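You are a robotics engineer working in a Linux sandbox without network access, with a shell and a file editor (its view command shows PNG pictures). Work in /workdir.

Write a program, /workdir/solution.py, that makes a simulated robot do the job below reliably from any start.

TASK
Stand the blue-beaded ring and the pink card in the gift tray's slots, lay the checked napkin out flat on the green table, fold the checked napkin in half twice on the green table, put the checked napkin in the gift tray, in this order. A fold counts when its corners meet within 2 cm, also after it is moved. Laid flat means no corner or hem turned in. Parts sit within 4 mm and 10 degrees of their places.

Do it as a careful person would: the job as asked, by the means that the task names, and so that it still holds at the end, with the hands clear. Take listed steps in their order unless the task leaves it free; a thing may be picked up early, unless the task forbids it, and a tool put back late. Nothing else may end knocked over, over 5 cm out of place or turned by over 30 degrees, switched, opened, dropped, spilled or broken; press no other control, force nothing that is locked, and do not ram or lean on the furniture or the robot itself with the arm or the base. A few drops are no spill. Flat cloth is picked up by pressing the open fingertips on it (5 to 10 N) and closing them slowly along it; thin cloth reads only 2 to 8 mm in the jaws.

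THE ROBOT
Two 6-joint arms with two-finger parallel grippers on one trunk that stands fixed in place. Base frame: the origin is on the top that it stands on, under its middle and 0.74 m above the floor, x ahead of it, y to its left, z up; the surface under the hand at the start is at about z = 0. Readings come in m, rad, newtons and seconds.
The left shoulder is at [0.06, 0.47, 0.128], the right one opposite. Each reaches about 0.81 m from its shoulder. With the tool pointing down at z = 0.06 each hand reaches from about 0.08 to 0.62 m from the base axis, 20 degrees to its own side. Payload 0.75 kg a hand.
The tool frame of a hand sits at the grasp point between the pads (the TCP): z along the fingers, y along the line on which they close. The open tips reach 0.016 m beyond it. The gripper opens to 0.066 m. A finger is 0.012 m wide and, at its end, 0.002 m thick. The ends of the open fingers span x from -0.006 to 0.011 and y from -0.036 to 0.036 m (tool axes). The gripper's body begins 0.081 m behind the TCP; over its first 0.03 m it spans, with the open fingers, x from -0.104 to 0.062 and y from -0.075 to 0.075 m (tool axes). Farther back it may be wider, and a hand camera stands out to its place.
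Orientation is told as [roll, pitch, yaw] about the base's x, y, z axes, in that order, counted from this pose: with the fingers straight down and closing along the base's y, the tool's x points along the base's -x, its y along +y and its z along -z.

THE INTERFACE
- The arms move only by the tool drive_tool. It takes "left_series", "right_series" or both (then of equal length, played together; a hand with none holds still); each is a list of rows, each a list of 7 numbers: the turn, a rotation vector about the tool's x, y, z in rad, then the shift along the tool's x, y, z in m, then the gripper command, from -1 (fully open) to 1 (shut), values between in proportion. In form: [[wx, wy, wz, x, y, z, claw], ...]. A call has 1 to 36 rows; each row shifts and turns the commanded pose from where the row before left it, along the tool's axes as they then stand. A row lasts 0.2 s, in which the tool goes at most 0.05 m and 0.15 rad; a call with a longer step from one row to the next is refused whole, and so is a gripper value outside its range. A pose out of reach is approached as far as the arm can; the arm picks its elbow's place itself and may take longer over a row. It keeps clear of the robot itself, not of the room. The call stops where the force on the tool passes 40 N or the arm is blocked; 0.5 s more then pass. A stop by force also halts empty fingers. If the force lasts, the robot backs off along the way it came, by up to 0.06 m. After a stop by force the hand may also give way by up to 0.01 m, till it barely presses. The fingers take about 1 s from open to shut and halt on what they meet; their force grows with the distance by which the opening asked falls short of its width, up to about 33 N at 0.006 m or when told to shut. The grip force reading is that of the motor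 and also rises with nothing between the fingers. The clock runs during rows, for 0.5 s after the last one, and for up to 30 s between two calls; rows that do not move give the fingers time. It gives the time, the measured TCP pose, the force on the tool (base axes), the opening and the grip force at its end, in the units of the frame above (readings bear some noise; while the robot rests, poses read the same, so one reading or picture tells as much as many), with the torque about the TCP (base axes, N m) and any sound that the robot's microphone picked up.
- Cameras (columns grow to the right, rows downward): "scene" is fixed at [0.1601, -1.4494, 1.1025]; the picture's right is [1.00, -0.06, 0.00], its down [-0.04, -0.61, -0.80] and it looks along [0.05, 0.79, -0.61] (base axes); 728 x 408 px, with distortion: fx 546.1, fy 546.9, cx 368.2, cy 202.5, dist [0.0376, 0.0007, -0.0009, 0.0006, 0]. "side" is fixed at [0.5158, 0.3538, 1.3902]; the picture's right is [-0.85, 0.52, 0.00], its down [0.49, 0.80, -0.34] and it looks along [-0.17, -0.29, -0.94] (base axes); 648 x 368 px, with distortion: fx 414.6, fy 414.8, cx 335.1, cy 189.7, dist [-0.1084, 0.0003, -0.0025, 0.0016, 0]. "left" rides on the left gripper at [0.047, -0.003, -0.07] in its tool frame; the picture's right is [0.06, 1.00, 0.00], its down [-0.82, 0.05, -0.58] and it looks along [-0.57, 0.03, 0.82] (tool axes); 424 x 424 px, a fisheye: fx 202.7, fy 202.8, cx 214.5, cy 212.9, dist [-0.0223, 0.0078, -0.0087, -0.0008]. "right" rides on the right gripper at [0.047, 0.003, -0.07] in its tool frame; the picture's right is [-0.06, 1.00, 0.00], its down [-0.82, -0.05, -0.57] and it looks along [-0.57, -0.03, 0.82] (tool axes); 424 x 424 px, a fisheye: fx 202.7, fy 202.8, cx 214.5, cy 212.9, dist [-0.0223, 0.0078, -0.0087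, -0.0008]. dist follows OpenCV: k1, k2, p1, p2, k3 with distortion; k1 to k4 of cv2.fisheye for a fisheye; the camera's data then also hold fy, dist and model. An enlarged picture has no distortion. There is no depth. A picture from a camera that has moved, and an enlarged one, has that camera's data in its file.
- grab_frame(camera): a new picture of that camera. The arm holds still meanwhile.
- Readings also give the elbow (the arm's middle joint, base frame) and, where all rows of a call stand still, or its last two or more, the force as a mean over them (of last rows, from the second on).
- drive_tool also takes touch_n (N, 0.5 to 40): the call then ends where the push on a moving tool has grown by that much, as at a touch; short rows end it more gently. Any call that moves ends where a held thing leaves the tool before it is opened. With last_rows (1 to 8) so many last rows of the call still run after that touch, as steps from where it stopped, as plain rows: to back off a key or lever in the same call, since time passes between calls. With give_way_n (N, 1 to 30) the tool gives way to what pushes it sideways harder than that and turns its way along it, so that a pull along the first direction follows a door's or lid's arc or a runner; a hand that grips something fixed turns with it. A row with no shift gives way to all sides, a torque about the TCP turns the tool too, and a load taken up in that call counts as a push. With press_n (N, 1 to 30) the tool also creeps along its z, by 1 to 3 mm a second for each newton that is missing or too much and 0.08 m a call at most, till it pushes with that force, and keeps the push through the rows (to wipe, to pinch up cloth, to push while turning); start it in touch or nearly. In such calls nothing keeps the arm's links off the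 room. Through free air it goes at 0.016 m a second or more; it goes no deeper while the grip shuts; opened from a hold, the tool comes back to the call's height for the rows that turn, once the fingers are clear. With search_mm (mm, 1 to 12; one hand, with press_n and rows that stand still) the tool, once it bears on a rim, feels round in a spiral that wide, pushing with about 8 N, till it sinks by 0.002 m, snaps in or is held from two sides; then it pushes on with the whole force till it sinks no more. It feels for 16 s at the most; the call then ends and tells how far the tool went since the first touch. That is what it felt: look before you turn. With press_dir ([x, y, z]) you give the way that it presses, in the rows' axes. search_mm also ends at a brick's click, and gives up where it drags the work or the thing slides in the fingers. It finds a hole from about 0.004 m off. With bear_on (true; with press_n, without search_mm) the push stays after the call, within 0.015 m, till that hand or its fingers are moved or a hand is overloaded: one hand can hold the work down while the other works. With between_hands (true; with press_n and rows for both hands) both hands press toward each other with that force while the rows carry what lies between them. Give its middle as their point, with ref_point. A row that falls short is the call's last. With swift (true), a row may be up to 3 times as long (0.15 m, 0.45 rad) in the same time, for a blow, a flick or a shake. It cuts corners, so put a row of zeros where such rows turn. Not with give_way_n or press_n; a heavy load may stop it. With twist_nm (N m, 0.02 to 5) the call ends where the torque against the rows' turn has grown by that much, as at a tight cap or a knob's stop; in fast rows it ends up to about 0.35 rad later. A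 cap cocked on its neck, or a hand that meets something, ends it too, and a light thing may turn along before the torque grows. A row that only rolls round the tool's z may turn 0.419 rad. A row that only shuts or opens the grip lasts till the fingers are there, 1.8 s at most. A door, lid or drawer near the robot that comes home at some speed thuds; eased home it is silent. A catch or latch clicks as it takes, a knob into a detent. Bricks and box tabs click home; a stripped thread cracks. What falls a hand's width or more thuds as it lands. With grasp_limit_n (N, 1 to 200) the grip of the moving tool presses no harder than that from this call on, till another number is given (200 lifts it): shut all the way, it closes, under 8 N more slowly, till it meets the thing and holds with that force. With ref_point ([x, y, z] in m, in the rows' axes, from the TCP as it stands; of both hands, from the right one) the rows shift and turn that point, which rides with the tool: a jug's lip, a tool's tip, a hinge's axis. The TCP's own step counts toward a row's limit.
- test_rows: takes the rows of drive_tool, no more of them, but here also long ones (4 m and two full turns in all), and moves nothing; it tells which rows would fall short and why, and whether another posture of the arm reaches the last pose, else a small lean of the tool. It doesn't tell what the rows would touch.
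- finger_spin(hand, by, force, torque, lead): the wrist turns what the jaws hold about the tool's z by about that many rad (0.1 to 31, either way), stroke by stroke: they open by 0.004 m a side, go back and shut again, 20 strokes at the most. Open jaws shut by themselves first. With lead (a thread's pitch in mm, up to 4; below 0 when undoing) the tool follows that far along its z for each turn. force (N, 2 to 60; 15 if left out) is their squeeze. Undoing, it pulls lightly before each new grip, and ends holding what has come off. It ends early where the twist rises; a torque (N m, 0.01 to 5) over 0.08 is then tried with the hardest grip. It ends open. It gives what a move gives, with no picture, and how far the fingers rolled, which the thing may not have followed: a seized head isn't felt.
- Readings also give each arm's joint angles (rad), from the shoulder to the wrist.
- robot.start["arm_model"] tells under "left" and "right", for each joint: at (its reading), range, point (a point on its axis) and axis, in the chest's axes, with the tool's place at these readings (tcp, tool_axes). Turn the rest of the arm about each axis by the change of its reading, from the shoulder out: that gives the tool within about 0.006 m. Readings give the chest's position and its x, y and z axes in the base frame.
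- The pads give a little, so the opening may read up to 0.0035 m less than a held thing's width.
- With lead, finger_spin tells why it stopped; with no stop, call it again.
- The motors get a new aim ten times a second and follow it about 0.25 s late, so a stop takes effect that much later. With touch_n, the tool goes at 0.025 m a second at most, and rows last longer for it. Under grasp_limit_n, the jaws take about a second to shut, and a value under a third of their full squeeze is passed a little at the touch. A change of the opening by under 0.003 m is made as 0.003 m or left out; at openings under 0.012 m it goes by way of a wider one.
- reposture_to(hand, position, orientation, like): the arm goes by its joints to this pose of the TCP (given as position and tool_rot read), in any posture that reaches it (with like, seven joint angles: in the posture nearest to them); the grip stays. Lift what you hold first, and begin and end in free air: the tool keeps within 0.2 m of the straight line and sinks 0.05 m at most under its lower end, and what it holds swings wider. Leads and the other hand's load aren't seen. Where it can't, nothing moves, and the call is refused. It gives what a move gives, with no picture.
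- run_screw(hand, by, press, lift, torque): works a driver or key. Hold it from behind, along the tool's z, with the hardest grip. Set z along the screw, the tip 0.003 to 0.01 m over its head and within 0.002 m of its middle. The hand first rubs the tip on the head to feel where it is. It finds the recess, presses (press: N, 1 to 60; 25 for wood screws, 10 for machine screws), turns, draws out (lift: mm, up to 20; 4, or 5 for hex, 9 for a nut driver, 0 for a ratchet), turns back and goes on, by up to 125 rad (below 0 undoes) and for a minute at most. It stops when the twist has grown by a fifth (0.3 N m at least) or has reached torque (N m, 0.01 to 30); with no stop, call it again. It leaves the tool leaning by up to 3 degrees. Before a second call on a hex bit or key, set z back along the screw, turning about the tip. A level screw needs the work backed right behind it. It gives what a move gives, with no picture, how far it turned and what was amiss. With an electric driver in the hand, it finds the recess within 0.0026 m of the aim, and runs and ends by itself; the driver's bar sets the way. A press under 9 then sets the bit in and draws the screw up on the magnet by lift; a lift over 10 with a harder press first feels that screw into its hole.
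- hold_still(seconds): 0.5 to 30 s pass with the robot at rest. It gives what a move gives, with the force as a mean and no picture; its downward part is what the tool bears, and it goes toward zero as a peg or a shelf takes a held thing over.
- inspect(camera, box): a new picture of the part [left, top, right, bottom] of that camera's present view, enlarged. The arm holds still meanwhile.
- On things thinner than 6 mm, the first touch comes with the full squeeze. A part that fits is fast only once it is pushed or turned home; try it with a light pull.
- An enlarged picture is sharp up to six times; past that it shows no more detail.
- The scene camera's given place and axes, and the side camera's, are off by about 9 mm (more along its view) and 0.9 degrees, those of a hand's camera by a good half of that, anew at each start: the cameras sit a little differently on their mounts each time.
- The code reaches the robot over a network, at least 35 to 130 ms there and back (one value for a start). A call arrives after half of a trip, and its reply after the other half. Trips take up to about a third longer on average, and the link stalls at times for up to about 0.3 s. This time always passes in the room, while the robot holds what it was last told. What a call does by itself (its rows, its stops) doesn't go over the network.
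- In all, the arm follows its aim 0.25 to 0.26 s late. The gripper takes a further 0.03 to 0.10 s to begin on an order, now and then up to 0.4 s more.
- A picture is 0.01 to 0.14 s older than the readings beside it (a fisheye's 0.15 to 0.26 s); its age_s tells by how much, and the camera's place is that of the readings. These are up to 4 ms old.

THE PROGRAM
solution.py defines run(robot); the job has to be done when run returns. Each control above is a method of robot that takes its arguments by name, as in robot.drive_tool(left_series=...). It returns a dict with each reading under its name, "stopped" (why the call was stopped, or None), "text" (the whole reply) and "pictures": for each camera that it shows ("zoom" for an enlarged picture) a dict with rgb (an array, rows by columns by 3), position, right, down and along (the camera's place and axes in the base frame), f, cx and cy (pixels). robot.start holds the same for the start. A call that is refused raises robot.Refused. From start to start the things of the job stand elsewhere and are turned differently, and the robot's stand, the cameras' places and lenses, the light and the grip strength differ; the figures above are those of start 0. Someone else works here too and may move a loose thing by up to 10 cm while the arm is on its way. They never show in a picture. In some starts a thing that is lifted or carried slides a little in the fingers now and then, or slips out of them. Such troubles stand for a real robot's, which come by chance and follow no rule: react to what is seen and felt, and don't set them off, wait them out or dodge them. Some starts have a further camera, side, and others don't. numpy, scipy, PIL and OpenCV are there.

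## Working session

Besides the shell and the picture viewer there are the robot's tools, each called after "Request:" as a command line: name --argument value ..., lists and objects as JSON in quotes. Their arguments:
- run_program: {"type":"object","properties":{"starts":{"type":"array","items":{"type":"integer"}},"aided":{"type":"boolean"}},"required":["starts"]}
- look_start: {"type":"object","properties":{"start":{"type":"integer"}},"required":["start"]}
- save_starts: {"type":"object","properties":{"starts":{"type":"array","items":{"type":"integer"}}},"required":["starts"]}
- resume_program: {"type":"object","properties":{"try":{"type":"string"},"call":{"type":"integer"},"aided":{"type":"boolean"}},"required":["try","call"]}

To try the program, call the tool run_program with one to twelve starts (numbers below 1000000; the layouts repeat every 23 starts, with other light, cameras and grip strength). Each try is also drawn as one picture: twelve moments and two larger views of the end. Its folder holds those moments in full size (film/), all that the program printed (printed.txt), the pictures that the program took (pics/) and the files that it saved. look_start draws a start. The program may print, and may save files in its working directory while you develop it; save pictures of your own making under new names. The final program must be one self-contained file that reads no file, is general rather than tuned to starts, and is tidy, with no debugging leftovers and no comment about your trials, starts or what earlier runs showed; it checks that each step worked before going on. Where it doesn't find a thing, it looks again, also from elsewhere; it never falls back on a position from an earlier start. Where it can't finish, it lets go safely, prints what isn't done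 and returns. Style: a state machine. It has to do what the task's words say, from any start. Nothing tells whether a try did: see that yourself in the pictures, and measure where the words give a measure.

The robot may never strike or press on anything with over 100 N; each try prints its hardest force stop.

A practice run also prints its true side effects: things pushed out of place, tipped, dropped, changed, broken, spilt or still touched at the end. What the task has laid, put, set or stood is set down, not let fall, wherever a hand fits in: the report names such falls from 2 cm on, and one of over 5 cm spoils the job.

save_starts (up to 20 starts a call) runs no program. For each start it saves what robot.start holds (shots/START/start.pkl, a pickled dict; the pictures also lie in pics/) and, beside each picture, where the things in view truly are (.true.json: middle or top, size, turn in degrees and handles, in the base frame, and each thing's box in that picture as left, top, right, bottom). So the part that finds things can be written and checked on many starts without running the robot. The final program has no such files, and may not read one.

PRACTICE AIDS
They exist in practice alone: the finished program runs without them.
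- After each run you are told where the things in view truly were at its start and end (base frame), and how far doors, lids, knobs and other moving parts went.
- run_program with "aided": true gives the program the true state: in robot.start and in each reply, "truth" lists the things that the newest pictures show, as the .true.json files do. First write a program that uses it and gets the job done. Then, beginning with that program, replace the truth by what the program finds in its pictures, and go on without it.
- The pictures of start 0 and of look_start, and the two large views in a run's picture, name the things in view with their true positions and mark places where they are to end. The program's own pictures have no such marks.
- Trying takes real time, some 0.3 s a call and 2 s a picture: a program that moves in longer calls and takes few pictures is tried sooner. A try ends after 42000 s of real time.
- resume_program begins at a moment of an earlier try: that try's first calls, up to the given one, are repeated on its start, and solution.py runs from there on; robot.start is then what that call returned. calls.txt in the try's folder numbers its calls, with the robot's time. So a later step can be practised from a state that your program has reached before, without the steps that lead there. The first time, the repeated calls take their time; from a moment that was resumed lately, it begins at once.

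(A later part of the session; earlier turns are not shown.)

```bash
cd /workdir; cat src/f_map.py src/g_cloth.py
```

```text
from e_body import *

# ---------------------------------------------------------------------------- the napkin, seen from above

SIDE = 0.34                 # of the napkin
BITE = 0.044                # the jaws' opening for a pinch

Corner = namedtuple("Corner", "index p outward angle true")
Grip = namedtuple("Grip", "p across")       # where to pinch, and the bearing along which the jaws close
Hem = namedtuple("Hem", "merit grips")


def in_sight(picture, points):
    """Which points lie in a picture and are hidden neither by its hand's fingers nor by its body."""
    hand, camera = picture.arm.pose_at(picture.q), picture.view_from_tool().p
    rays = unit((points - hand.p) @ hand.R - camera)
    free = picture.shows(picture.view().project(points)) & (rays[..., 2] > 0.35)
    for mirror in (np.array([1, 1, 1]), np.array([1, -1, 1])):
        front, outer, back, inner = ((np.array(p) + Y * picture.width / 2) * mirror - camera for p in (
            [0.005, 0.001, 0.001], [0.018, 0.02, -0.041], [-0.005, 0.0, 0.0], [-0.02, 0.003, -0.046]))
        sides = unit([np.cross(outer, front), np.cross(front, back), np.cross(back, inner)]) * mirror[1]
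        free &= (rays @ sides.T).max(-1) > 0.025
    return free


def checks(image, mask):
    """For each cell a number whose angle is four times that of the checks, and whose size is up to one."""
    def blur(values, width, order=0):
        return ndimage.gaussian_filter(values.astype(np.float32), width, order)

    image = (image - blur(image * mask, 5) / np.maximum(blur(mask, 5), 1e-3)) * mask
    saddle = blur(image, 2, (0, 2)) - blur(image, 2, (2, 0)) + 2j * blur(image, 2, (1, 1))
    return mask * saddle ** 2 / np.maximum(blur(np.abs(saddle) ** 2, 4), 1e-4)


def fit_line(points):
    """A point on the line through these points, and its direction from the first toward the last."""
    direction = np.linalg.svd(points - points.mean(0), full_matrices=False)[2][0]
    return points.mean(0), direction * np.sign(direction @ (points[-1] - points[0]))


def crossing(first, second):
    (a, u), (b, v) = first, second
    return a + u * np.cross(b - a, v)[2] / np.cross(u, v)[2]


class TopView:
    """The napkin as several pictures show it, laid onto a grid at the height of a level."""

    CELL = 0.002

    def __init__(self, pictures, room, level=0.002, centre=(0.37, 0.05), size=(0.8, 1.2), skip=()):
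        self.origin = at_height(np.asarray(centre[:2]) - np.asarray(size) / 2, level)
        points = self.points(np.moveaxis(np.indices((np.array(size) / self.CELL).astype(int))[::-1], 0, -1))
        total, cloth, weave = (np.zeros(points.shape[:2], kind) for kind in (float, float, complex))
        self.rgb = np.zeros(points.shape)
        for picture in pictures:
            view = picture.view()
            pixels = view.project(points)
            blue, red = sample(picture.blue, pixels), sample(picture.red, pixels)
            free = in_sight(picture, points) & (sample(picture.light, pixels) > 0.25)
            weight = np.minimum(ndimage.distance_transform_edt(free) / 10, 1) ** 2
            weight *= (view.p[2] / norm(points - view.p)) ** 4 / norm(points - view.p) ** 2
            share = np.clip((red + 0.5 * blue) / 0.195, 0, 1) * (blue > red)
            total += weight
            cloth += weight * share
            weave += weight * checks(blue - red, ndimage.binary_erosion(free & (share > 0.5)))
            self.rgb += weight[..., None] * np.stack([sample(picture.rgb[..., k], pixels) for k in range(3)], -1)
        seen = total > 0.02
        total = np.maximum(total, 1e-9)
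        self.rgb /= total[..., None]
        self.share, self.weave = cloth / total, weave / total
        self.bare = ndimage.binary_dilation(seen & (self.share < 0.5), iterations=3) * 1.0
        cloth = ndimage.binary_opening(seen & (room.distance(points, skip) > 0) & (self.share >= 0.5))
        found = blobs(ndimage.binary_fill_holes(cloth), 500)
        if not found:
            raise Trouble("the napkin is not in view")
        self.mask = max(found, key=lambda blob: np.abs(self.weave[blob]).sum())
        self.depth = (ndimage.distance_transform_edt(self.mask) - 0.5) * self.CELL
        self.cloth = self.points(pixels_of(self.mask))
        self.area, self.middle = len(self.cloth) * self.CELL ** 2, self.cloth.mean(0)
        self.outline = self.trace()

    def points(self, cells):
        return self.origin + self.CELL * np.concatenate([cells[..., ::-1], 0 * cells[..., :1]], -1)

    def cells(self, points):
        return (np.asarray(points) - self.origin)[..., 1::-1] / self.CELL

    def trace(self):
        """Points round the napkin, a cell apart and counter-clockwise."""
        fine = cv2.resize(ndimage.gaussian_filter(self.mask.astype(np.float32), 0.7), None, fx=3, fy=3) > 0.5
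        contour = max(cv2.findContours(fine.astype(np.uint8), cv2.RETR_EXTERNAL, cv2.CHAIN_APPROX_NONE)[0], key=len)
        points = ndimage.gaussian_filter1d(self.points((contour[:, 0] - 1) / 3), 2, axis=0, mode="wrap")
        along = np.r_[0, np.cumsum(norm(np.diff(points, axis=0)))]
        return np.array([np.interp(np.arange(0, along[-1], self.CELL), along, c) for c in points.T]).T

    def at(self, index):
        return self.outline[np.asarray(index) % len(self.outline)]

    def grain(self, point, radius=0.018):
        """Bearing of the checks round a point, up to quarter turns, and how plain it is."""
        weave = self.weave[self.mask][norm(self.cloth - point) < radius]
        return -np.angle(weave.sum()) / 4, abs(weave.sum()) / max(np.abs(weave).sum(), 1e-9)

    def corners(self, span=13):
        """The outline's convex corners; true ones are square, with both sides along the checks."""
        index = np.arange(len(self.outline))
        back, on = (unit(self.at(index + k * span) - self.at(index + k * 2)) for k in (-1, 1))
        turn = np.arctan2(np.cross(-back, on)[:, 2], (-back * on).sum(1))
        corners = []
        for i in np.flatnonzero((turn > 0.5) & (turn == ndimage.maximum_filter1d(turn, span, mode="wrap"))):
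            sides = [fit_line(self.at(i + k * np.arange(3, span + 1))) for k in (-1, 1)]
            p, inward = crossing(*sides), unit(sides[0][1] + sides[1][1])
            p = p if norm(p - self.at(i)) < 0.008 else self.at(i)
            angle = np.arccos(np.clip(sides[0][1] @ sides[1][1], -1, 1))
            grain, plain = self.grain(p + 0.025 * inward)
            askew = abs(wrap(bearing(inward) + np.pi / 4 - grain, np.pi / 2))
            square = np.exp(-((angle - 1.52) / 0.35) ** 2 - (askew / 0.3) ** 2) * min(1, 0.4 + plain)
            pointed = 0.6 * np.clip((1.3 - angle) / 0.3, 0, 1)
            if sample(self.bare, self.cells(self.at(i + np.arange(-span, span + 1)))).min() > 0.5:
                corners.append(Corner(i, p, -inward, angle, max(square, pointed)))
        return corners

    def has_room(self, grip):
        """Whether both open fingertips would stand on the cloth."""
        tips = [grip.p + a * BITE / 2 * heading(grip.across) + b * 0.006 * heading(grip.across + np.pi / 2)
                for a in (1, -1) for b in (1, -1)]
        return sample(self.depth, self.cells(tips)).min() > 0.003

    def grip_across(self, indices):
        """The first grip across the outline, at one of these places, that has room."""
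        for i in indices:
            inward = np.cross(Z, fit_line(self.at(i + np.arange(-4, 13) * np.sign(indices[-1] - indices[0])))[1])
            inward *= np.sign(indices[-1] - indices[0])
            grip = Grip(self.at(i) + (BITE / 2 + 0.008) * inward, bearing(inward))
            if self.has_room(grip):
                return grip
        return None

    def straight_run(self, corner, sense, corners):
        """The places of the outline from a corner on, for as long as it runs about straight."""
        run = corner.index + sense * np.arange(int(1.06 * SIDE / self.CELL))
        for end in range(20, len(run)):
            points = self.at(run[:end]) - corner.p
            if np.abs(np.cross(unit(points[-1]), points)[:, 2]).max() > 0.008 + 0.04 * norm(points[-1]):
                break
        last = [(k, other) for other in corners for k in range(max(20, end - 20), min(end + 5, len(run)))
                if (run[k] - other.index) % len(self.outline) == 0]
        return (run[:last[0][0] + 1], last[0][1].true) if last else (run[:end - 8], 0.0)

    def hems(self):
        """Straight stretches of the outline to spread the napkin by, the likeliest whole hems first."""
        corners, hems = self.corners(), []
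        for corner, sense in itertools.product(corners, (1, -1)):
            run, true = self.straight_run(corner, sense, corners)
            grips = [self.grip_across(ends[4:len(run) // 2]) for ends in (run, run[::-1])]
            if None in grips or norm(grips[0].p - grips[1].p) < 0.1:
                continue
            a, b = self.at(run[[0, -1]])
            inward = sense * np.cross(Z, unit(b - a))
            grains = [self.grain(p + 0.014 * inward, 0.015)[0] for p in self.at(run[6:-6:8])]
            along = np.mean(np.abs(wrap(np.array(grains) - bearing(b - a), np.pi / 2)) < 0.3)
            short = sum(max(abs((grip.p - end) @ unit(b - a)) - 0.016, 0) for grip, end in zip(grips, (a, b)))
            hems.append(Hem(norm(b - a) / SIDE * (0.4 + along) + 0.5 * (corner.true + true) - 6 * short, grips))
        return sorted(hems, key=lambda hem: -hem.merit)

    def quad(self):
        """The four corners of straight sides fitted to the outline, and how far it strays from them."""
        corners = np.c_[cv2.boxPoints(cv2.minAreaRect(self.outline[:, :2].astype(np.float32))), [self.origin[2]] * 4]
        for _ in range(3):
            along = unit(np.roll(corners, -1, 0) - corners)
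            off = np.abs(np.cross(along, self.outline[:, None] - corners)[..., 2])
            inner = norm(self.outline[:, None] - corners).min(1) > 0.012
            points = [self.outline[inner & (off.argmin(1) == k)] for k in range(4)]
            if min(map(len, points)) < 10:
                return corners, 1.0
            sides = [fit_line(side) for side in points]
            corners = np.array([crossing(sides[k - 1], sides[k]) for k in range(4)])
        return corners, max(off.min(1).max(), 0.7 * norm(self.outline[:, None] - corners).min(0).max())
from f_map import *

# ---------------------------------------------------------------------------- handling the napkin

HOVER = 0.08
TOUCH = 0.005               # height of fingertips that just touch the cloth
BENCH = np.array([0.39, 0.0, 0.0])      # where both hands work with ease
LOG = lambda *a: None


def overview(body, centre):
    """Look at the table round a point with both hands."""
    postures = {}
    for arm in body.arms:
        poses, costs = [], []
        for out, aside, z in itertools.product((0, 0.05, 0.1, 0.17, 0.25, 0.35), (0.14, 0.2), (0.3, 0.34)):
            near = at_height(centre, z) + arm.side * aside * Y
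            tip = near + out * unit(at_height(arm.shoulder - near, 0))
            aim = at_height(centre, 0) + arm.side * 0.05 * Y - tip
            poses.append(Pose(tip, attitude(bearing(tip - arm.shoulder), np.arctan2(norm(aim[:2]), z), bearing(aim))))
            costs.append(2 * norm(aim[:2]))
        postures[arm] = body.ranked(arm, poses, costs)[0].q
    body.travel(postures, widths=dict.fromkeys(body.arms, OPEN))
    return [body.look(arm) for arm in body.arms]


def level_choices(body, arm, tip, yaws, costs):
    """Poses at a point that have both fingertips level, easiest first."""
    out = tip - arm.shoulder
    ways = [(Pose(tip, attitude(yaw, lean)), cost) for yaw, cost in zip(yaws, costs)
            for lean in np.arange(-0.75, 0.76, 0.15) if lean * np.cos(yaw - bearing(out)) > -0.2 or norm(out[:2]) < 0.45]
    return body.ranked(arm, *zip(*ways))


def pinch_choices(body, arm, grip, askew=(0, 0.25, -0.25)):
    turns = np.tile(askew, 2)
    return level_choices(body, arm, at_height(grip.p, TOUCH),
                         grip.across + np.repeat([0.5, -0.5], len(askew)) * np.pi + turns, 1.5 * np.abs(turns))


def compatible(body, choices):
    """Pairs of a choice for each hand that keep the arms apart, easiest first."""
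    balls = {arm: [arm.balls(choice.q) for choice in choices[arm]] for arm in body.arms}
    pairs = []
    for (a, u), (b, v) in itertools.product(*(zip(choices[arm], balls[arm]) for arm in body.arms)):
        gap = gap_between(u, v) - 0.012
        if gap > 0:
            pairs.append((a.cost + b.cost + np.exp(-gap / 0.02), dict(zip(body.arms, (a, b)))))
    return sorted(pairs, key=lambda pair: pair[0])


def hovering(arm, pose, height=HOVER):
    above = shifted(pose, height * Z)
    return above if arm.solve(above) is not None else arm.upright(above.p, yaw_of(pose.R))


def holding(arms):
    return all(arm.gap > 0.0007 for arm in arms)


def pinch(body, poses, force=4):
    """Pinch the cloth up at these poses; tells whether every hand has got it."""
    postures = {arm: arm.solve(hovering(arm, poses[arm])) if arm in poses else arm.parked for arm in body.arms}
    body.travel(postures, widths=dict.fromkeys(poses, BITE))
    body.move({arm: shifted(pose, 0.01 * Z) for arm, pose in poses.items()}, step=0.025, rest=1)
    body.move(poses, step=0.008, rest=1, free=False)
    body.bear_down(list(poses), force)
    print(' press', [((a.pose.p - P.p) * 1e3).round(1).tolist() for a, P in poses.items()], [a.force[2].round() for a in poses])
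    LOG('press', poses)
    body.grip(dict.fromkeys(poses, 0.0), pace=0.006)
    gaps = [a.gap for a in poses]
    LOG('shut', poses)
    for arm in poses:
        arm.push = np.zeros(3)
    try:
        body.move({arm: shifted(arm.aim, 0.018 * Z) for arm in poses}, step=0.004, free=False)
    except Stopped:
        print(' LOST')
    print(' shut', gaps, [a.gap for a in poses])
    return holding(poses)


def open_along(body, arms, way, further, width):
    """Open the jaws with the rear fingers staying put, then stroke on along a way."""
    count = int(width / 0.008)
    paths = {arm: [shifted(arm.aim, way * width / 2 * (i + 1) / count) for i in range(count)] for arm in arms}
    tracks = {arm: [(q, width * (i + 1) / count) for i, q in enumerate(plan)]
              for arm, plan in body.plan(paths, {arm: arm.goal for arm in arms}).items()}
    body.play(tracks, free=False)
    LOG('open', arms)
    if further:
        body.move({arm: shifted(arm.aim, way * further) for arm in arms}, step=0.008, free=False)


def withdraw(body, arms):
    for arm in arms:
        arm.push = np.zeros(3)
    body.follow({arm: [shifted(arm.aim, 0.02 * Z), hovering(arm, arm.aim)] for arm in arms}, step=0.025)


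def carried(ways, least=0.0, spacing=0.08):
    """Upright poses along equally long lists of points and yaws, one list for each arm."""
    paths = {arm: [] for arm in ways}
    for k in range(len(next(iter(ways.values()))) - 1):
        count = int(max(norm(way[k + 1][0] - way[k][0]) for way in ways.values()) / spacing) + 1
        for arm, way in ways.items():
            (a, u), (b, v) = way[k:k + 2]
            paths[arm] += [arm.upright(a + (b - a) * t, u + (v - u) * t, least) for t in np.arange(1, count + 1) / count]
    return paths


def trail_lines(body, arm):
    """Where the far corner of a trailed napkin may come to lie, and the way it is trailed; best first."""
    x, y, angle = np.array(list(itertools.product(np.arange(0.2, 0.56, 0.03), np.arange(-0.12, 0.13, 0.03),
                                                  np.arange(0, 2 * np.pi, 0.15)))).T
    tails, alongs = np.c_[x, y, 0 * x], np.c_[np.cos(angle), np.sin(angle), 0 * x]
    covered = (tails[:, None] + np.array([0, 0.13, 0.13, 0.28, 0.28, 0.45])[:, None] * alongs[:, None]
               + np.array([0, 0.11, -0.11, 0.07, -0.07, 0])[:, None] * np.cross(Z, alongs)[:, None])
    cost = (20 * np.maximum(0.035 - body.room.distance(covered).min(1), 0)
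            + 8 * np.maximum(norm((covered[:, -1] - arm.shoulder)[:, :2]) - 0.58, 0)
            + 8 * np.maximum(norm((tails - arm.shoulder)[:, :2]) - 0.55, 0)
            + 8 * np.maximum(0.15 - covered[..., 0].min(1), 0) + 4 * norm(tails + 0.08 * alongs - [0.31, 0, 0]))
    return [(tails[i], alongs[i]) for i in np.argsort(cost)[:3]]


def plan_trail(body, top):
    """A pinch, and a path that lifts the napkin by it and trails it out across the table."""
    for corner in sorted(top.corners(), key=lambda corner: -norm(corner.p - top.middle) - 0.1 * corner.true):
        grips = (Grip(corner.p - bite * corner.outward, bearing(corner.outward) + turn)
                 for bite in np.arange(0.03, 0.09, 0.004) for turn in (np.pi / 2, 0))
        grip = next(filter(top.has_room, grips), None)
        for arm in sorted(body.arms, key=lambda arm: norm(corner.p - arm.shoulder) - 0.2 * arm.side) if grip else ():
            for choice, (tail, along) in itertools.product(pinch_choices(body, arm, grip)[:6], trail_lines(body, arm)):
                yaw = yaw_of(choice.pose.R)
                last = yaw + wrap(bearing(along) - bearing(corner.outward))
                over = at_height((grip.p + top.middle) / 2, 0.2)
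                way = [(at_height(grip.p, 0.03), yaw), (over, yaw), (at_height(top.middle, 0.47), (3 * yaw + last) / 4),
                       (at_height(tail - 0.03 * along, 0.49), last), (at_height(tail + 0.03 * along, 0.4), last),
                       (at_height(tail + 0.4 * along, 0.03), last), (at_height(tail + 0.43 * along, TOUCH), last)]
                path = carried({arm: way})
                try:
                    body.plan(path, {arm: choice.q}, 0.08, skip=["arms"])
                    return {arm: choice.pose}, path
                except Trouble as t:
                    print(' no trail', t)
    raise Trouble("no corner of the napkin is within reach")


class Lay:
    """Lifts the napkin by two points and lays it down behind the hands.

    The hands come down on either side of the point edge, with the cloth trailing toward back."""

    def __init__(self, body, choices, middle, turn, edge, back, hang, run, roll=0.0):
        self.body, self.edge, self.back, self.roll = body, edge, back, roll
        self.poses = {arm: choice.pose for arm, choice in choices.items()}
        left, right = (self.poses[arm].p for arm in body.arms)
        self.span, angle, start = norm(left - right), bearing(left - right), (left + right) / 2
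        self.yaws = {arm: yaw_of(pose.R) - angle for arm, pose in self.poses.items()}
        self.square = angle + turn
        aloft = at_height(edge + 0.4 * run * back, hang + 0.06)
        self.up = [(start + 0.02 * Z, angle), (at_height((start + middle) / 2, 0.5 * hang), angle),
                   (at_height((middle + aloft) / 2, hang), angle + turn / 2), (aloft, self.square)]
        self.down = self.up[-1:] + [(at_height(edge + behind * back, z), self.square) for behind, z in (
            (run, hang + 0.06), (run - 0.04, hang - 0.02), (0.85 * hang, 0.75 * hang), (0.07, 0.06))]
        plans = body.plan(self.abreast(self.up, self.span), {arm: choice.q for arm, choice in choices.items()}, 0.08)
        self.descent(self.span, {arm: plan[-1] for arm, plan in plans.items()}, 0.08)

    def abreast(self, stops, span):
        """Paths of both hands, a span apart, through a list of their middle and the bearing from right to left."""
        return carried({arm: [(middle + arm.side * span / 2 * heading(angle), self.yaws[arm] + angle)
                              for middle, angle in stops] for arm in self.body.arms}, 0.45 if span < 0.24 else 0.0)

    def descent(self, span, starts, step):
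        """Joint angles that lay the cloth down, and end with the leading fingertips on the table."""
        body = self.body
        ends = {arm: level_choices(body, arm, at_height(self.edge, TOUCH + 0.001) + arm.side * span / 2 * heading(self.square),
                                   [self.yaws[arm] + self.square], [0.0]) for arm in body.arms}
        for _, choices in compatible(body, ends)[:4]:
            paths = self.abreast(self.down, span)
            for arm, choice in choices.items():
                end = Pose(choice.pose.p, rot(self.roll * np.cross(self.back, Z)) @ choice.pose.R)
                paths[arm] += [shifted(end, 0.022 * Z + 0.015 * self.back), shifted(end, 0.01 * Z - 0.004 * self.back), end]
            try:
                return body.plan(paths, starts, step)
            except Trouble as t:
                print(' no descent', t)
        raise Trouble("the hands can't lay the napkin down there")

    def apart(self):
        return norm(self.body.left.pose.p - self.body.right.pose.p)

    def draw_taut(self):
        """Part the hands till the cloth holds them back; returns how far apart they then are."""
        for span in np.arange(self.span + 0.014, 1.3 * SIDE, 0.014):
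            self.body.follow(self.abreast(self.up[-1:] * 2, span), step=0.004, free=False)
            print('  taut', round(span, 3), round(self.apart(), 4), [a.force[1].round() for a in self.body.arms], [a.gap for a in self.body.arms])
            if span - self.apart() > 0.008:
                return self.apart()
        raise Trouble("the napkin is not held by both hands")

    def run(self, stretch):
        self.body.follow(self.abreast(self.up, self.span), step=0.033, rest=1)
        span = self.draw_taut() if stretch else self.span + 0.002
        LOG('taut', [])
        self.body.run(self.descent(span, {arm: arm.goal for arm in self.body.arms}, 0.028), rest=1, free=False)
        LOG('laid', [])
        return span


def first_lay(options):
    """The cheapest of several lays, given by cost and arguments, that the arms can carry out."""
    for _, arguments in sorted(options, key=lambda option: option[0])[:10]:
        try:
            return Lay(*arguments)
        except Trouble as t:
            print(' no lay', t)
    return None


def plan_spread(body, grips, middle, place):
    options = []
    for ends in (grips, grips[::-1]):
        turn = wrap(np.pi / 2 - bearing(ends[0].p - ends[1].p))
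        back = np.sign(np.cross(heading(ends[0].across), ends[0].p - ends[1].p)[2]) * X
        edge = place - (SIDE / 2 - 0.075) * back
        run = abs(np.clip(edge[0] + 0.46 * back[0], 0.16, 0.65) - edge[0])
        if abs(turn) < 2.0:
            pairs = compatible(body, {arm: pinch_choices(body, arm, grip)[:14] for arm, grip in zip(body.arms, ends)})
            options += [(cost + 0.3 * abs(turn), (body, choices, middle, turn, edge, back, 0.33, run, 0.14))
                        for cost, choices in pairs]
    return first_lay(options)


def spread(body, lay):
    span = lay.run(stretch=True)
    body.bear_down(body.arms, 4)
    open_along(body, body.arms, -lay.back, 0.02, BITE)
    withdraw(body, body.arms)
    return span


def plan_fold(body, grips, middle, edge, back):
    options = []
    for ends in (grips, grips[::-1]):
        turn = wrap(bearing(back) + np.pi / 2 - bearing(ends[0].p - ends[1].p), np.pi)
        pairs = compatible(body, {arm: pinch_choices(body, arm, grip, [0])[:14] for arm, grip in zip(body.arms, ends)})
        options += [(cost, (body, choices, middle, turn, edge, back, 0.15, 0.22)) for cost, choices in pairs]
    return first_lay(options)


def fold(body, lay):
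    lay.run(stretch=False)
    body.settle({arm: shifted(arm.aim, 0.003 * Z) for arm in body.arms}, 0.0015, 1)
    open_along(body, body.arms, -lay.back, 0.03, 0.03)
    withdraw(body, body.arms)


def fold_grips(corners, along, inset=0.013):
    """Grips at the middles of those two sides of the napkin that run about along a direction."""
    k = np.argmax(np.abs(unit(np.roll(corners, -1, 0) - corners)[:2] @ along))
    a, b, c, d = np.roll(corners, -k, 0)
    first, second = (a + b) / 2, (c + d) / 2
    inward = unit(second - first)
    return [Grip(first + inset * inward, bearing(b - a)), Grip(second - inset * inward, bearing(c - d))]
```

```bash
cd /workdir; cat src/c_picture.py src/d_calib.py; cat dev/aided.py dev/harness.py dev/brief.sh mont.py
```

```text
from b_arm import *

# ---------------------------------------------------------------------------- pictures


class View:
    """A hand camera's lens at a pose: maps between points and pixels."""

    def __init__(self, data, pose):
        self.p, self.R = pose
        self.focal = np.array([data["f"], data.get("fy", data["f"])])
        self.centre = np.array([data["cx"], data["cy"]])
        self.fisheye = data["dist"] if data.get("model") == "fisheye" else None

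    def stretch(self, angle):
        k, a = self.fisheye, np.minimum(angle * angle, 1.7)
        return 1 + a * (k[0] + a * (k[1] + a * (k[2] + a * k[3])))

    def project(self, points):
        c = (np.asarray(points, float) - self.p) @ self.R
        if self.fisheye is None:
            return c[..., :2] / np.maximum(c[..., 2:], 1e-6) * self.focal + self.centre
        angle = np.arctan2(norm(c[..., :2]), c[..., 2])
        return unit(c[..., :2]) * (angle * self.stretch(angle))[..., None] * self.focal + self.centre

    def rays(self, pixels):
        xy = (np.asarray(pixels, float) - self.centre) / self.focal
        if self.fisheye is None:
            return unit(np.concatenate([xy, np.ones_like(xy[..., :1])], -1)) @ self.R.T
        angle = radius = norm(xy)
        for _ in range(8):
            angle = radius / self.stretch(angle)
        return np.concatenate([unit(xy) * np.sin(angle)[..., None], np.cos(angle)[..., None]], -1) @ self.R.T

    def on_level(self, pixels, z):
        """Where the pixels' rays meet the level z; far away for rays that miss it."""
        rays = self.rays(pixels)
        return self.p + rays * ((z - self.p[2]) / np.minimum(rays[..., 2], -1e-3))[..., None]


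class Picture:
    """A hand camera's picture, its colours told relative to the green of the table."""

    def __init__(self, arm, data, green=None):
        self.arm, self.data, self.width = arm, data, arm.gap
        self.q = arm.joints_of(compose(camera_pose(data), inverse(arm.mount)), arm.q)
        rgb = ndimage.gaussian_filter(data["rgb"].astype(np.float32), (0.7, 0.7, 0)) + 2
        self.green = table_green(rgb) if green is None else green
        self.rgb = rgb / self.green.astype(np.float32)
        self.light = self.rgb[..., 1]
        self.red = np.log(self.rgb[..., 0] / self.light)
        self.blue = np.log(self.rgb[..., 2] / self.light)

    def view(self, errors=None):
        return View(self.data, self.arm.camera_at(self.q, errors))

    def view_from_tool(self, errors=None):
        return View(self.data, self.arm.mount_with(self.arm.errors if errors is None else errors))

    def shows(self, pixels):
        height, width = self.light.shape
        inside = (pixels > 3).all(-1) & (pixels < [width - 4, height - 4]).all(-1)
        if self.data.get("model") == "fisheye":
            inside &= norm(pixels - [self.data["cx"], self.data["cy"]]) < 0.485 * width
        return inside


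def table_green(rgb):
    rgb = rgb[::3, ::3].reshape(-1, 3)
    red, blue = np.log(rgb[:, 0] / rgb[:, 1]), np.log(rgb[:, 2] / rgb[:, 1])
    green = (rgb[:, 1] > 70) & (blue < -0.1) & (blue > -0.48) & (red > -0.25) & (red < -0.45 * blue - 0.1)
    return np.median(rgb[green if green.any() else slice(None)], axis=0)


def sample(image, pixels):
    return ndimage.map_coordinates(image, [pixels[..., 1], pixels[..., 0]], order=1, mode="nearest")


def pixels_of(mask):
    return np.argwhere(mask)[:, ::-1].astype(float)


def blobs(mask, least):
    """The connected parts of a mask with at least so many pixels, largest first."""
    labels, count = ndimage.label(mask)
    sizes = np.bincount(labels.ravel(), minlength=count + 1)[1:]
    return [labels == i + 1 for i in np.argsort(-sizes) if sizes[i] >= least]


Outline = namedtuple("Outline", "points along outward")


def straight_outline(a, b, outward, count, trim=0.08):
    t = np.linspace(trim, 1 - trim, count)[:, None]
    return Outline(a + (b - a) * t, np.tile(unit(b - a), (count, 1)), np.tile(outward, (count, 1)))


def joined(outlines):
    return Outline(*(np.concatenate(part) for part in zip(*outlines)))


Edges = namedtuple("Edges", "pixels normals step")


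def find_edges(view, outline, image, reach):
    """Next to each point of an outline, the place where the image rises most steeply outward."""
    start = view.project(outline.points)
    along = unit(view.project(outline.points + 1e-4 * outline.along) - start)
    normals = along[:, ::-1] * [-1, 1]
    normals *= np.sign(((view.project(outline.points + 1e-4 * outline.outward) - start) * normals).sum(1))[:, None]
    offsets = np.arange(-reach - 4, reach + 4.01, 0.5)
    profile = sample(image, start[:, None] + normals[:, None] * offsets[:, None])
    rise = profile[:, 6:] - profile[:, :-6]
    rows, best = np.arange(len(start))[:, None], np.argmax(rise[:, 5:-5], axis=1)[:, None] + 5
    around = np.arange(-5, 6)
    weights = np.maximum(rise[rows, best + around] - rise[rows, best] / 2, 0)
    offset = offsets[best[:, 0] + 3] + 0.5 * (weights @ around) / np.maximum(weights.sum(1), 1e-9)
    return Edges(start + normals * offset[:, None], normals, rise[rows, best][:, 0])


def edge_misses(view, points, edges):
    return ((view.project(points) - edges.pixels) * edges.normals).sum(1)


def tempered(misses, tolerance):
    """Misses scaled down where they are far beyond a tolerance, so that strays count little in a fit."""
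    return np.sign(misses) * tolerance * np.sqrt(np.log1p((misses / tolerance) ** 2))
from c_picture import *

# ---------------------------------------------------------------------------- calibration

TRAY_SIZE = np.array([0.300, 0.250])        # its first side runs from the napkin's bed to the slots
TRAY_RIM = 0.0285                           # height of the rounded rim's outline


def finger_outline(width):
    """Edges of both fingers as their own camera sees them, in the tool frame."""
    edges = [([0.0085, 0.0026, 0.0163], [0.0170, 0.0198, -0.025], [0, 1, 1], 8, 0.1),
             ([0.0085, 0.0001, 0.0163], [-0.0011, 0.0001, 0.0163], [0, -1, 1], 4, 0.25),
             ([-0.0011, 0.0001, 0.0163], [-0.0180, 0.0047, -0.030], [-1, -1, 0], 10, 0.1)]
    return joined(straight_outline((a - TIP + Y * width / 2) * mirror, (b - TIP + Y * width / 2) * mirror,
                                   mirror * outward, count, trim)
                  for mirror in (np.array([1, 1, 1]), np.array([1, -1, 1]))
                  for a, b, outward, count, trim in edges)


def fit_camera_to_fingers(pictures):
    """Shift an arm's camera till the fingers lie where its pictures show them; returns their edges."""
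    first, arm = pictures[0], pictures[0].arm
    backlit = np.minimum(np.percentile([p.light for p in pictures], 80, axis=0), 0.7)
    outline = finger_outline(first.width)
    blurred = ndimage.gaussian_filter(backlit, 2.0)
    view = first.view_from_tool(np.zeros_like(arm.errors))
    steps = np.arange(-0.018, 0.0181, 0.0015)
    shifts = np.array(list(itertools.product(steps, repeat=3)))[:, None]
    contrast = sum(sign * sample(blurred, view.project(outline.points + sign * 0.0012 * outline.outward - shifts))
                   for sign in (1, -1))
    arm.errors[11:14] = shifts[np.argmax(contrast.sum(1)), 0]
    for reach in (5, 2):
        edges = find_edges(first.view_from_tool(), outline, backlit, reach)

        def misses(mount):
            view = first.view_from_tool(np.r_[arm.errors[:11], mount])
            return np.r_[edge_misses(view, outline.points, edges) / 0.2, mount / Arm.SPREAD[11:]]

        arm.errors[11:] = least_squares(misses, arm.errors[11:], loss="soft_l1", x_scale=0.005).x
    return first, outline.points, edges


def table_outline(table):
    """The table's four edges; table holds its yaw and how far each edge lies along its normal."""
    normals = [heading(table[0] + k * np.pi / 2) for k in range(4)]
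    corners = [normals[k] * table[1 + k] + normals[k - 1] * table[1 + (k - 1) % 4] for k in range(4)]
    return joined(straight_outline(corners[k], corners[(k + 1) % 4], normals[k], 40, 0.02) for k in range(4))


def tray_outline(tray):
    """The tray's rim; tray holds its x, y and yaw. Outward is away from the table's green."""
    corners = rectangle(tray, tray[2], TRAY_SIZE + 0.0008, TRAY_RIM)
    return joined(straight_outline(corners[k], corners[(k + 1) % 4], heading(tray[2] + (k + 1) * np.pi / 2), 16)
                  for k in range(4))


def green_edges(picture, outline, reach):
    """Edges where the table's green ends, and which of them are clearly seen."""
    view = picture.view()
    edges = find_edges(view, outline, picture.red, reach)
    near = edges.pixels[:, None] + edges.normals[:, None] * np.arange(-4, 5)[:, None]
    clear = (edges.step > 0.05) & (sample(picture.light, near).min(1) > 0.42) & picture.shows(edges.pixels)
    clear &= (np.abs(sample(picture.red, near[:, 0])) < 0.04) & (np.abs(sample(picture.blue, near[:, 0])) < 0.05)
    return edges, clear


def tray_edges(picture, tray, reach):
    outline = tray_outline(tray)
    edges, clear = green_edges(picture, outline, reach)
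    return edges, clear & (((picture.view().p - outline.points) * outline.outward).sum(1) > 0.01)


def is_table(picture):
    return (np.abs(picture.red) < 0.05) & (np.abs(picture.blue) < 0.06) & (picture.light > 0.3)


def is_navy(picture):
    return (picture.blue > 0.6) & (picture.light < 0.7) & (picture.light > 0.15)


def is_pink(picture):
    return (picture.red > 0.65) & (picture.blue > 0.3) & (picture.light > 0.2)


def guess_table(pictures):
    """Rough edges of the table, from how far its green reaches in the pictures."""
    seen = [p.view().on_level(pixels_of(ndimage.binary_erosion(is_table(p), iterations=2))[::5], 0)
            for p in pictures]
    table = [0.0]
    for k in range(4):
        normal = heading(k * np.pi / 2)
        reaches = []
        for picture, points in zip(pictures, seen):
            camera = picture.view().p
            points = points[norm(points - camera) < 3 * camera[2]]
            if len(points) > 100:
                reaches.append(np.percentile(points @ normal, 99.7))
        table.append(np.sort(reaches)[-2:].mean())
    return np.array(table)


def guess_tray(pictures):
    """Rough x, y and yaw of the tray, from the picture that shows its two slotted blocks best."""
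    best, tray = 0, None
    for picture in pictures:
        view = picture.view()
        found = [[view.on_level(pixels_of(blob), 0.03) for blob in blobs(mask, 60)[:4]]
                 for mask in (is_navy(picture), is_pink(picture))]
        for navy, pink in itertools.product(*found):
            areas = [cv2.contourArea(cv2.convexHull(block[:, :2].astype(np.float32))) for block in (navy, pink)]
            a, b = navy.mean(0), pink.mean(0)
            score = min(len(navy), len(pink)) / (0.1 + abs(norm(a - b) - 0.115) / 0.01)
            if 0.08 < norm(a - b) < 0.15 and min(areas) > 0.002 and max(areas) < 0.007 and score > best:
                yaw = bearing(a - b) - np.pi / 2
                best, tray = score, np.r_[((a + b) / 2 - 0.122 * heading(yaw))[:2], yaw]
    return tray


def calibrate(arms, pictures, tray):
    """Fit the arms' errors, the table's edges and the tray's place to the pictures.

    Returns the table, the tray and the typical miss in pixels."""
    fingers = [fit_camera_to_fingers([p for p in pictures if p.arm is arm]) for arm in arms]
    size = len(Arm.SPREAD)
    x = np.r_[np.concatenate([arm.errors for arm in arms]), guess_table(pictures), tray]
    prior = np.r_[np.zeros(2 * size), x[2 * size:]]
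    spread = np.r_[Arm.SPREAD, Arm.SPREAD, [0.1] * 8]

    def split(x):
        return {arms[0]: x[:size], arms[1]: x[size:2 * size]}, x[2 * size:-3], x[-3:]

    def misses(x):
        errors, table, tray = split(x)
        points = np.r_[table_outline(table).points, tray_outline(tray).points]
        parts = [edge_misses(p.view(errors[p.arm]), points[clear], edges) / 0.5 for p, clear, edges in seen]
        parts += [edge_misses(p.view_from_tool(errors[p.arm]), tips, edges) / 0.15 for p, tips, edges in fingers]
        return np.r_[tempered(np.concatenate(parts), tolerance), (x - prior) / spread]

    for reach, tolerance in ((24, 8), (14, 4), (7, 2), (3, 1), (2, 1)):
        errors, table, tray = split(x)
        seen = []
        for picture in pictures:
            found, clear = zip(green_edges(picture, table_outline(table), reach), tray_edges(picture, tray, reach))
            clear = np.concatenate(clear)
            seen.append((picture, clear, Edges(*(np.concatenate(part)[clear] for part in zip(*found)))))
        fit = least_squares(misses, x, x_scale=spread, max_nfev=6)
        x = fit.x
        errors, table, tray = split(x)
        for arm in arms:
            arm.errors = errors[arm].copy()
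    count = sum(clear.sum() for _, clear, _ in seen)
    return table, tray, 0.5 * np.median(np.abs(fit.fun[:count]))
from harness import *
from e_body import *
def room_from_truth(b,d):
    for k in ('blue-beaded ring','pink card','ring block','card stand','gift tray'):
        t=d.truth.get(k)
        if t: b.room.boxes[k]=Box(np.array(t['centre']),np.radians(t['yaw']),t['size'][:2],t['foot_top_z'][1])
def boot(robot):
    d=begin(robot); b=d.body=Body(d)
    fake=type(robot).__name__=='Fake'
    if fake: robot.body=b; sys.stdout=sys.__stdout__
    for a in b.arms: b.synchronise(a)
    pics=survey(b)
    if fake:
        t=d.truth['green table_top']['top']; table=np.array([0,0.745,t[1]+0.62,0.08,0.62-t[1]]); tray=np.r_[d.truth['gift tray']['centre'][:2],0]; m=0
    else:
        tray=guess_tray(pics); table,tray,m=calibrate(b.arms,pics,tray)
    for a in b.arms: b.greens[a]=np.median([p.green for p in pics if p.arm is a],0)
    b.room.table=table; room_from_truth(b,d)
    print(table,tray,m)
    return d,b,pics,tray
def nap(d,tag=''):
    t=d.truth['checked napkin']; print(tag,'t',d.t,'call',d.n,'real',round(time.time()-d.t0),t.get('own_corners'),t.get('lies_open'),t.get('top_z'))
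    return np.array(t['own_corners']),np.array(t['centre'])
from g_cloth import *
def draw(tv,truth=None,marks=(),crop=0.27):
    im=np.clip(tv.rgb*[140,160,125],0,255).astype(np.uint8)[...,::-1]; im=cv2.resize(im,None,fx=2,fy=2)
    u=lambda p: tuple(int(round(v)) for v in tv.cells(p)*2+0.5)
    if tv.area:
        o=tv.outline
        for p in o[::2]: cv2.circle(im,u(p),0,(0,255,255),-1)
        for c in tv.corners():
            col=(0,0,255) if c.true>0.45 else (0,0,0); cv2.line(im,u(c.p),u(c.p+0.02*c.outward),col,2)
            cv2.putText(im,str(int(np.degrees(c.angle))),u(c.p+0.025*c.outward),0,0.4,col,1)
        for k,h in enumerate(tv.hems()[:3]):
            col=[(0,128,255),(0,200,0),(200,200,0)][k]
            for g in h.grips: cv2.line(im,u(g.p-BITE/2*heading(g.across)),u(g.p+BITE/2*heading(g.across)),col,2 if k==0 else 1)
            cv2.putText(im,'%.2f'%h.merit,u((h.grips[0].p+h.grips[1].p)/2),0,0.55,(0,0,0),2); cv2.line(im,u(h.grips[0].p),u(h.grips[1].p),col,1)
        mid=u((o.min(0)+o.max(0))/2)
    else: mid=(im.shape[1]//2,im.shape[0]//2)
    for i,p in enumerate([] if truth is None else truth): cv2.circle(im,u(p),5,(255,0,255),1); cv2.putText(im,str(i),u(p),0,0.45,(255,0,255),1)
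    for p in marks: cv2.drawMarker(im,u(p),(0,140,255),0,12,2)
    h=int(crop*1000); return cv2.getRectSubPix(im,(2*h,2*h),mid)[::-1,::-1].copy() if 0 else cv2.getRectSubPix(im,(2*h,2*h),mid)

def logged(d,b,tag,pics,marks=(),**k):
    tv=TopView(pics,b.room,**k); C,c=nap(d,tag) if 'own_corners' in d.truth['checked napkin'] else (None,None)
    os.makedirs('v',exist_ok=True); cv2.imwrite(f'v/{d.n:03d}_{tag}_top.png',draw(tv,C,marks))
    b.robot=None; pickle.dump((b,[(p.arm.name,p.data,p.q,p.width) for p in pics],C),open(f'v/{d.n:03d}_{tag}.pkl','wb')); b.robot=d
    return tv
def load_view(f):
    b,P,C=pickle.load(open(f,'rb')); pics=[]
    for name,data,q,w in P:
        a=getattr(b,name); a.q=q; a.gap=w; pics.append(Picture(a,data,b.greens[a]))
    return b,pics,C
def guarded(go):
    def run(robot):
        try: go(robot)
        except Exception:
            import traceback; traceback.print_exc(file=sys.stdout)
    return run
def startno():
    import re; m=re.search(r'start(\d+)',os.getcwd()); return int(m.group(1)) if m else 0

def shots(d,b,tray):
    """close pictures of ring, card and slots"""
    L,R=b.arms; out=[]
    ring,card=(d.truth[k] for k in('blue-beaded ring','pink card'))
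    navy=at_height(tray,0.035)+0.1225*heading(tray[2])+0.0575*heading(tray[2]+np.pi/2); pink=navy-0.115*heading(tray[2]+np.pi/2)
    for t,turn,slot,ryaw in((ring,0,navy,0),(ring,np.pi/2,navy,1.5),(card,np.pi/2,pink,0),(card,0,pink,1.5)):
        p=at_height(t['centre'],0.125); yaw=np.radians(t['yaw'])+turn
        cl=b.ranked(L,[L.upright(p,yaw+h) for h in(0,np.pi)]); cr=b.ranked(R,[R.upright(slot+0.06*Z,ryaw)])
        if not cl: continue
        b.travel({L:cl[0].q,R:cr[0].q})
        for a,q,r in((L,np.array(t['centre']),0.07),(R,slot,0.065)):
            z=b.zoom(a,q,r); out.append((a.name,t['name'],z.data,z.q,z.width)); keep(d,'shot',z)
    b.robot=None; pickle.dump((b,out,d.truth,tray),open('shots.pkl','wb')); b.robot=d
import sys,os,time,pickle,glob
sys.path.insert(0,'/workdir/src')
import numpy as np
np.set_printoptions(precision=4,suppress=True,linewidth=200)
class Dev:
    """logs calls; keeps the newest truth"""
    def __init__(s,robot,base=0):
        s._r=robot; s.start=robot.start; s.Refused=robot.Refused; s.n=base; s.truth={}; s.body=None; s.moves=[]; s.t=robot.start.get('t',0); s.t0=time.time()
        s._truth(robot.start)
    def _truth(s,r):
        for t in r.get('truth') or []: s.truth[t['name']+('_top' if 'top' in t else '')]=t
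    def __getattr__(s,name):
        f=getattr(s._r,name)
        def call(**k):
            r=f(**k); s.n+=1; s._truth(r); s.t=r.get('t',s.t)
            if 'text' in r and name not in('grab_frame','inspect'):
                std=('t','position','tool_rot','force','moment','grip_width','gripper_force','joint angles','elbow','chest position','chest axes','mean force','stops so far','hardest press of base, trunk or arm so far')
                ex=[l for l in r['text'].split('\n') if l and l.split(':')[0].replace('left_','').replace('right_','') not in std and 'joints allow' not in l]
                if ex: print('   !!',s.n,ex)
            return r
        return call
    def save(s,name,obj):
        b=s.body; b.robot=None
        pickle.dump((s.n,s.start,s.truth,b,obj),open(name+'.pkl','wb')); b.robot=s
        print('CHECKPOINT',name,'call',s.n,'t',s.t,'real',round(time.time()-s.t0))
def begin(robot):
    sys.stdout=open('out.txt','w',buffering=1)
    return Dev(robot)
def resume(robot,path):
    d=begin(robot); d.n,d.start,T,d.body,obj=pickle.load(open(path,'rb')); d.truth={**T,**d.truth}; d.body.robot=d
    return d,d.body,obj
def film(d,tag,cams=('side','scene'),at=None,half=0.25):
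    import cv2
    from cam import Cam
    for c in cams:
        if c not in d.start['pictures']: continue
        C=Cam(d.start['pictures'][c]); at=np.array([0.35,0.05,0.1] if at is None else at); u=C.proj(at); h=C.f[0]*half/np.linalg.norm(at-C.p); H,W=C.rgb.shape[:2]
        box=[int(max(0,u[0]-h*1.2)),int(max(0,u[1]-h)),int(min(W,u[0]+h*1.2)),int(min(H,u[1]+h))]
        im=d.inspect(camera=c,box=box)['pictures']['zoom']['rgb']
        os.makedirs('v',exist_ok=True); cv2.imwrite(f'v/{d.n:03d}_{tag}_{c}.png',im[...,::-1])
def keep(d,tag,pic):
    import cv2
    os.makedirs('v',exist_ok=True); cv2.imwrite(f'v/{d.n:03d}_{tag}_{pic.arm.name}.png',pic.data['rgb'][...,::-1])
#!/bin/bash
# brief.sh RUN : compact log of each start
for d in $(ls -dv /workdir/runs/$1_start*); do echo "== ${d##*start}: $(grep -v '^area\|^CHECK\|^\[\|^  File\|^    \|^Traceback\|^  taut\|^held\|^ press' $d/out.txt | sed 's/np.float64//g; s/array//g; s/[][(),]//g; s/  */ /g; s/^\(it[0-9]\|held\) t \([0-9.]*\) call.* \([0-9.]*\) [0-9.]*$/\1 open\3/; s/ no \(spread\|trail\).*/ no/; s/^pair \([-0-9.]*\) .* \(True\|False\)/pair\1 \2/' | uniq | cut -c1-${2:-110} | tr '\n' '|')"; done
import sys,glob
from PIL import Image, ImageDraw
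def mont(files,out,cols=3,h=424,label=True):
    ims=[Image.open(f).convert('RGB') for f in files]
    ims=[i.resize((int(i.width*h/i.height),h),Image.LANCZOS) for i in ims]
    rows=[list(zip(ims,files))[i:i+cols] for i in range(0,len(ims),cols)]
    W=max(sum(i.width for i,_ in r) for r in rows)
    M=Image.new('RGB',(W,h*len(rows)))
    d=ImageDraw.Draw(M)
    for k,r in enumerate(rows):
        x=0
        for i,f in r:
            M.paste(i,(x,k*h))
            if label: d.text((x+3,k*h+3),f.split('/')[-1][:-4],fill=(255,255,0))
            x+=i.width
    M.save(out)
if __name__=='__main__':
    import os; os.system("rm -f /workdir/pics/m.png")
    mont([f for f in sys.argv[3:] if os.path.exists(f)],'/workdir/pics/m.png',int(sys.argv[1]),int(sys.argv[2]))
```

Request:
resume_program --try "009_start6" --call 77 --aided true

```text
start 6: the program ran to its end; ended at 221 s after 62 calls; force stops 0; side effects: gift napkin is still touched; picture: runs/012_start6/film.png
truly, at the start (base frame, m): blue-beaded ring middle [0.127, 0.292, 0.038], turned 159.0 degrees; pink card middle [0.236, 0.428, 0.038], turned -68.0 degrees; checked napkin middle [0.408, 0.293, 0.024], its own corners [[0.302, 0.297, 0.009], [0.389, 0.221, 0.001], [0.391, 0.221, 0.019], [0.433, 0.418, 0.003]], 19% lying open; green table top [0.33, 0.005, 0.0], turned -90.0 degrees; gift tray top [0.305, -0.33, 0.005], turned -90.0 degrees; card stand middle [0.237, 0.429, 0.013], turned -68.0 degrees; ring block middle [0.21, 0.275, 0.015], turned -90.0 degrees; gift tray middle [0.33, -0.33, 0.016], turned -90.0 degrees
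truly, at the end (base frame, m): blue-beaded ring middle [0.127, 0.292, 0.038], turned 159.0 degrees; pink card middle [0.236, 0.428, 0.038], turned -68.0 degrees; checked napkin middle [0.279, 0.001, 0.011], its own corners [[0.376, 0.071, 0.001], [0.273, 0.099, 0.001], [0.281, 0.1, 0.001], [0.361, 0.04, 0.006]], 28% lying open; green table top [0.33, 0.005, 0.0], turned -90.0 degrees; gift tray top [0.305, -0.33, 0.005], turned -90.0 degrees; gift tray middle [0.33, -0.33, 0.016], turned -90.0 degrees; ring block middle [0.21, 0.275, 0.015], turned -90.0 degrees
```

```bash
cd /workdir; cat runs/012_start6/out.txt | cut -c1-250; ls runs/012_start6/v; python mont.py 4 380 runs/012_start6/v/*.png
```

```text
a t 125.3 call 79 real 4 [[0.481, 0.156, 0.002], [0.283, 0.176, 0.001], [0.275, -0.164, 0.001], [0.489, -0.173, 0.001]] 0.79 0.014
 press [[-0.6, 0.1, -2.6], [-1.1, -0.5, -1.2]] [np.float64(14.0), np.float64(9.0)]
 shut [0.0031, 0.0019] [0.0024, 0.0019]
  taut 0.332 0.326 [np.float64(-8.0), np.float64(9.0)] [0.0024, 0.0019]
  taut 0.346 0.3327 [np.float64(-0.0), np.float64(-1.0)] [0.0024, 0.0019]
span 0.3326516340041321
it0 t 164.8 call 104 real 264 [[0.575, 0.137, 0.002], [0.247, 0.166, 0.001], [0.217, -0.17, 0.002], [0.558, -0.194, 0.009]] 0.97 0.01
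area 0.11599599999999999 (array([[ 0.2177, -0.1703,  0.002 ],
       [ 0.5614, -0.1913,  0.002 ],
       [ 0.5761,  0.1474,  0.002 ],
       [ 0.2458,  0.1745,  0.002 ]]), np.float64(0.009043962929493419))
CHECKPOINT it0 call 104 t 164.8 real 264
 press [[-2.7, -0.6, -1.5], [-0.7, -0.0, -1.6]] [np.float64(11.0), np.float64(8.0)]
 shut [0.0024, 0.0044] [0.0024, 0.002]
fold0 t 193.2 call 124 real 431 [[0.39, 0.161, 0.004], [0.39, 0.168, 0.001], [0.386, -0.174, 0.001], [0.393, -0.173, 0.003]] 0.5 0.016
area 0.059156 (array([[ 0.2208,  0.176 ,  0.002 ],
       [ 0.2257, -0.1697,  0.002 ],
       [ 0.3962, -0.1733,  0.002 ],
       [ 0.3921,  0.1707,  0.002 ]]), np.float64(0.004244402502613166))
CHECKPOINT fold0 call 124 t 193.2 real 431
 press [[-0.6, -0.3, 0.4], [0.1, -0.6, -1.8]] [np.float64(12.0), np.float64(13.0)]
 shut [0.0053, 0.0027] [0.0049, 0.0019]
Traceback (most recent call last):
  File "/workdir/dev/aided.py", line 56, in run
    try: go(robot)
         ~~^^^^^^^
  File "solution.py", line 24, in run
    fold(b,lay)
    ~~~~^^^^^^^
  File "/workdir/src/g_cloth.py", line 255, in fold
    open_along(body, body.arms, -lay.back, 0.03, 0.03)
    ~~~~~~~~~~^^^^^^^^^^^^^^^^^^^^^^^^^^^^^^^^^^^^^^^^
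  File "/workdir/src/g_cloth.py", line 92, in open_along
    body.move({arm: shifted(arm.aim, way * further) for arm in arms}, step=0.008, free=False)
    ~~~~~~~~~^^^^^^^^^^^^^^^^^^^^^^^^^^^^^^^^^^^^^^^^^^^^^^^^^^^^^^^^^^^^^^^^^^^^^^^^^^^^^^^^
  File "/workdir/src/e_body.py", line 129, in move
    self.follow({arm: [pose] for arm, pose in poses.items()}, **options)
    ~~~~~~~~~~~^^^^^^^^^^^^^^^^^^^^^^^^^^^^^^^^^^^^^^^^^^^^^^^^^^^^^^^^^
  File "/workdir/src/e_body.py", line 126, in follow
    self.run(self.plan(paths, {arm: arm.goal for arm in paths}, step, skip), **options)
             ~~~~~~~~~^^^^^^^^^^^^^^^^^^^^^^^^^^^^^^^^^^^^^^^^^^^^^^^^^^^^^
  File "/workdir/src/e_body.py", line 118, in plan
    raise Trouble(f"no way through {[pose.p.round(2).tolist() for pose in poses.values()]}")
a_head.Trouble: no way through [[0.24, -0.12, 0.02], [0.37, -0.11, 0.01]]
079_a.pkl
079_a_top.png
090_taut_scene.png
092_laid_scene.png
098_open_left.png
099_open_right.png
104_it0.pkl
104_it0_top.png
113_taut_scene.png
115_laid_scene.png
118_open_left.png
119_open_right.png
124_fold0.pkl
124_fold0_top.png
133_taut_scene.png
135_laid_scene.png
138_open_left.png
139_open_right.png
```

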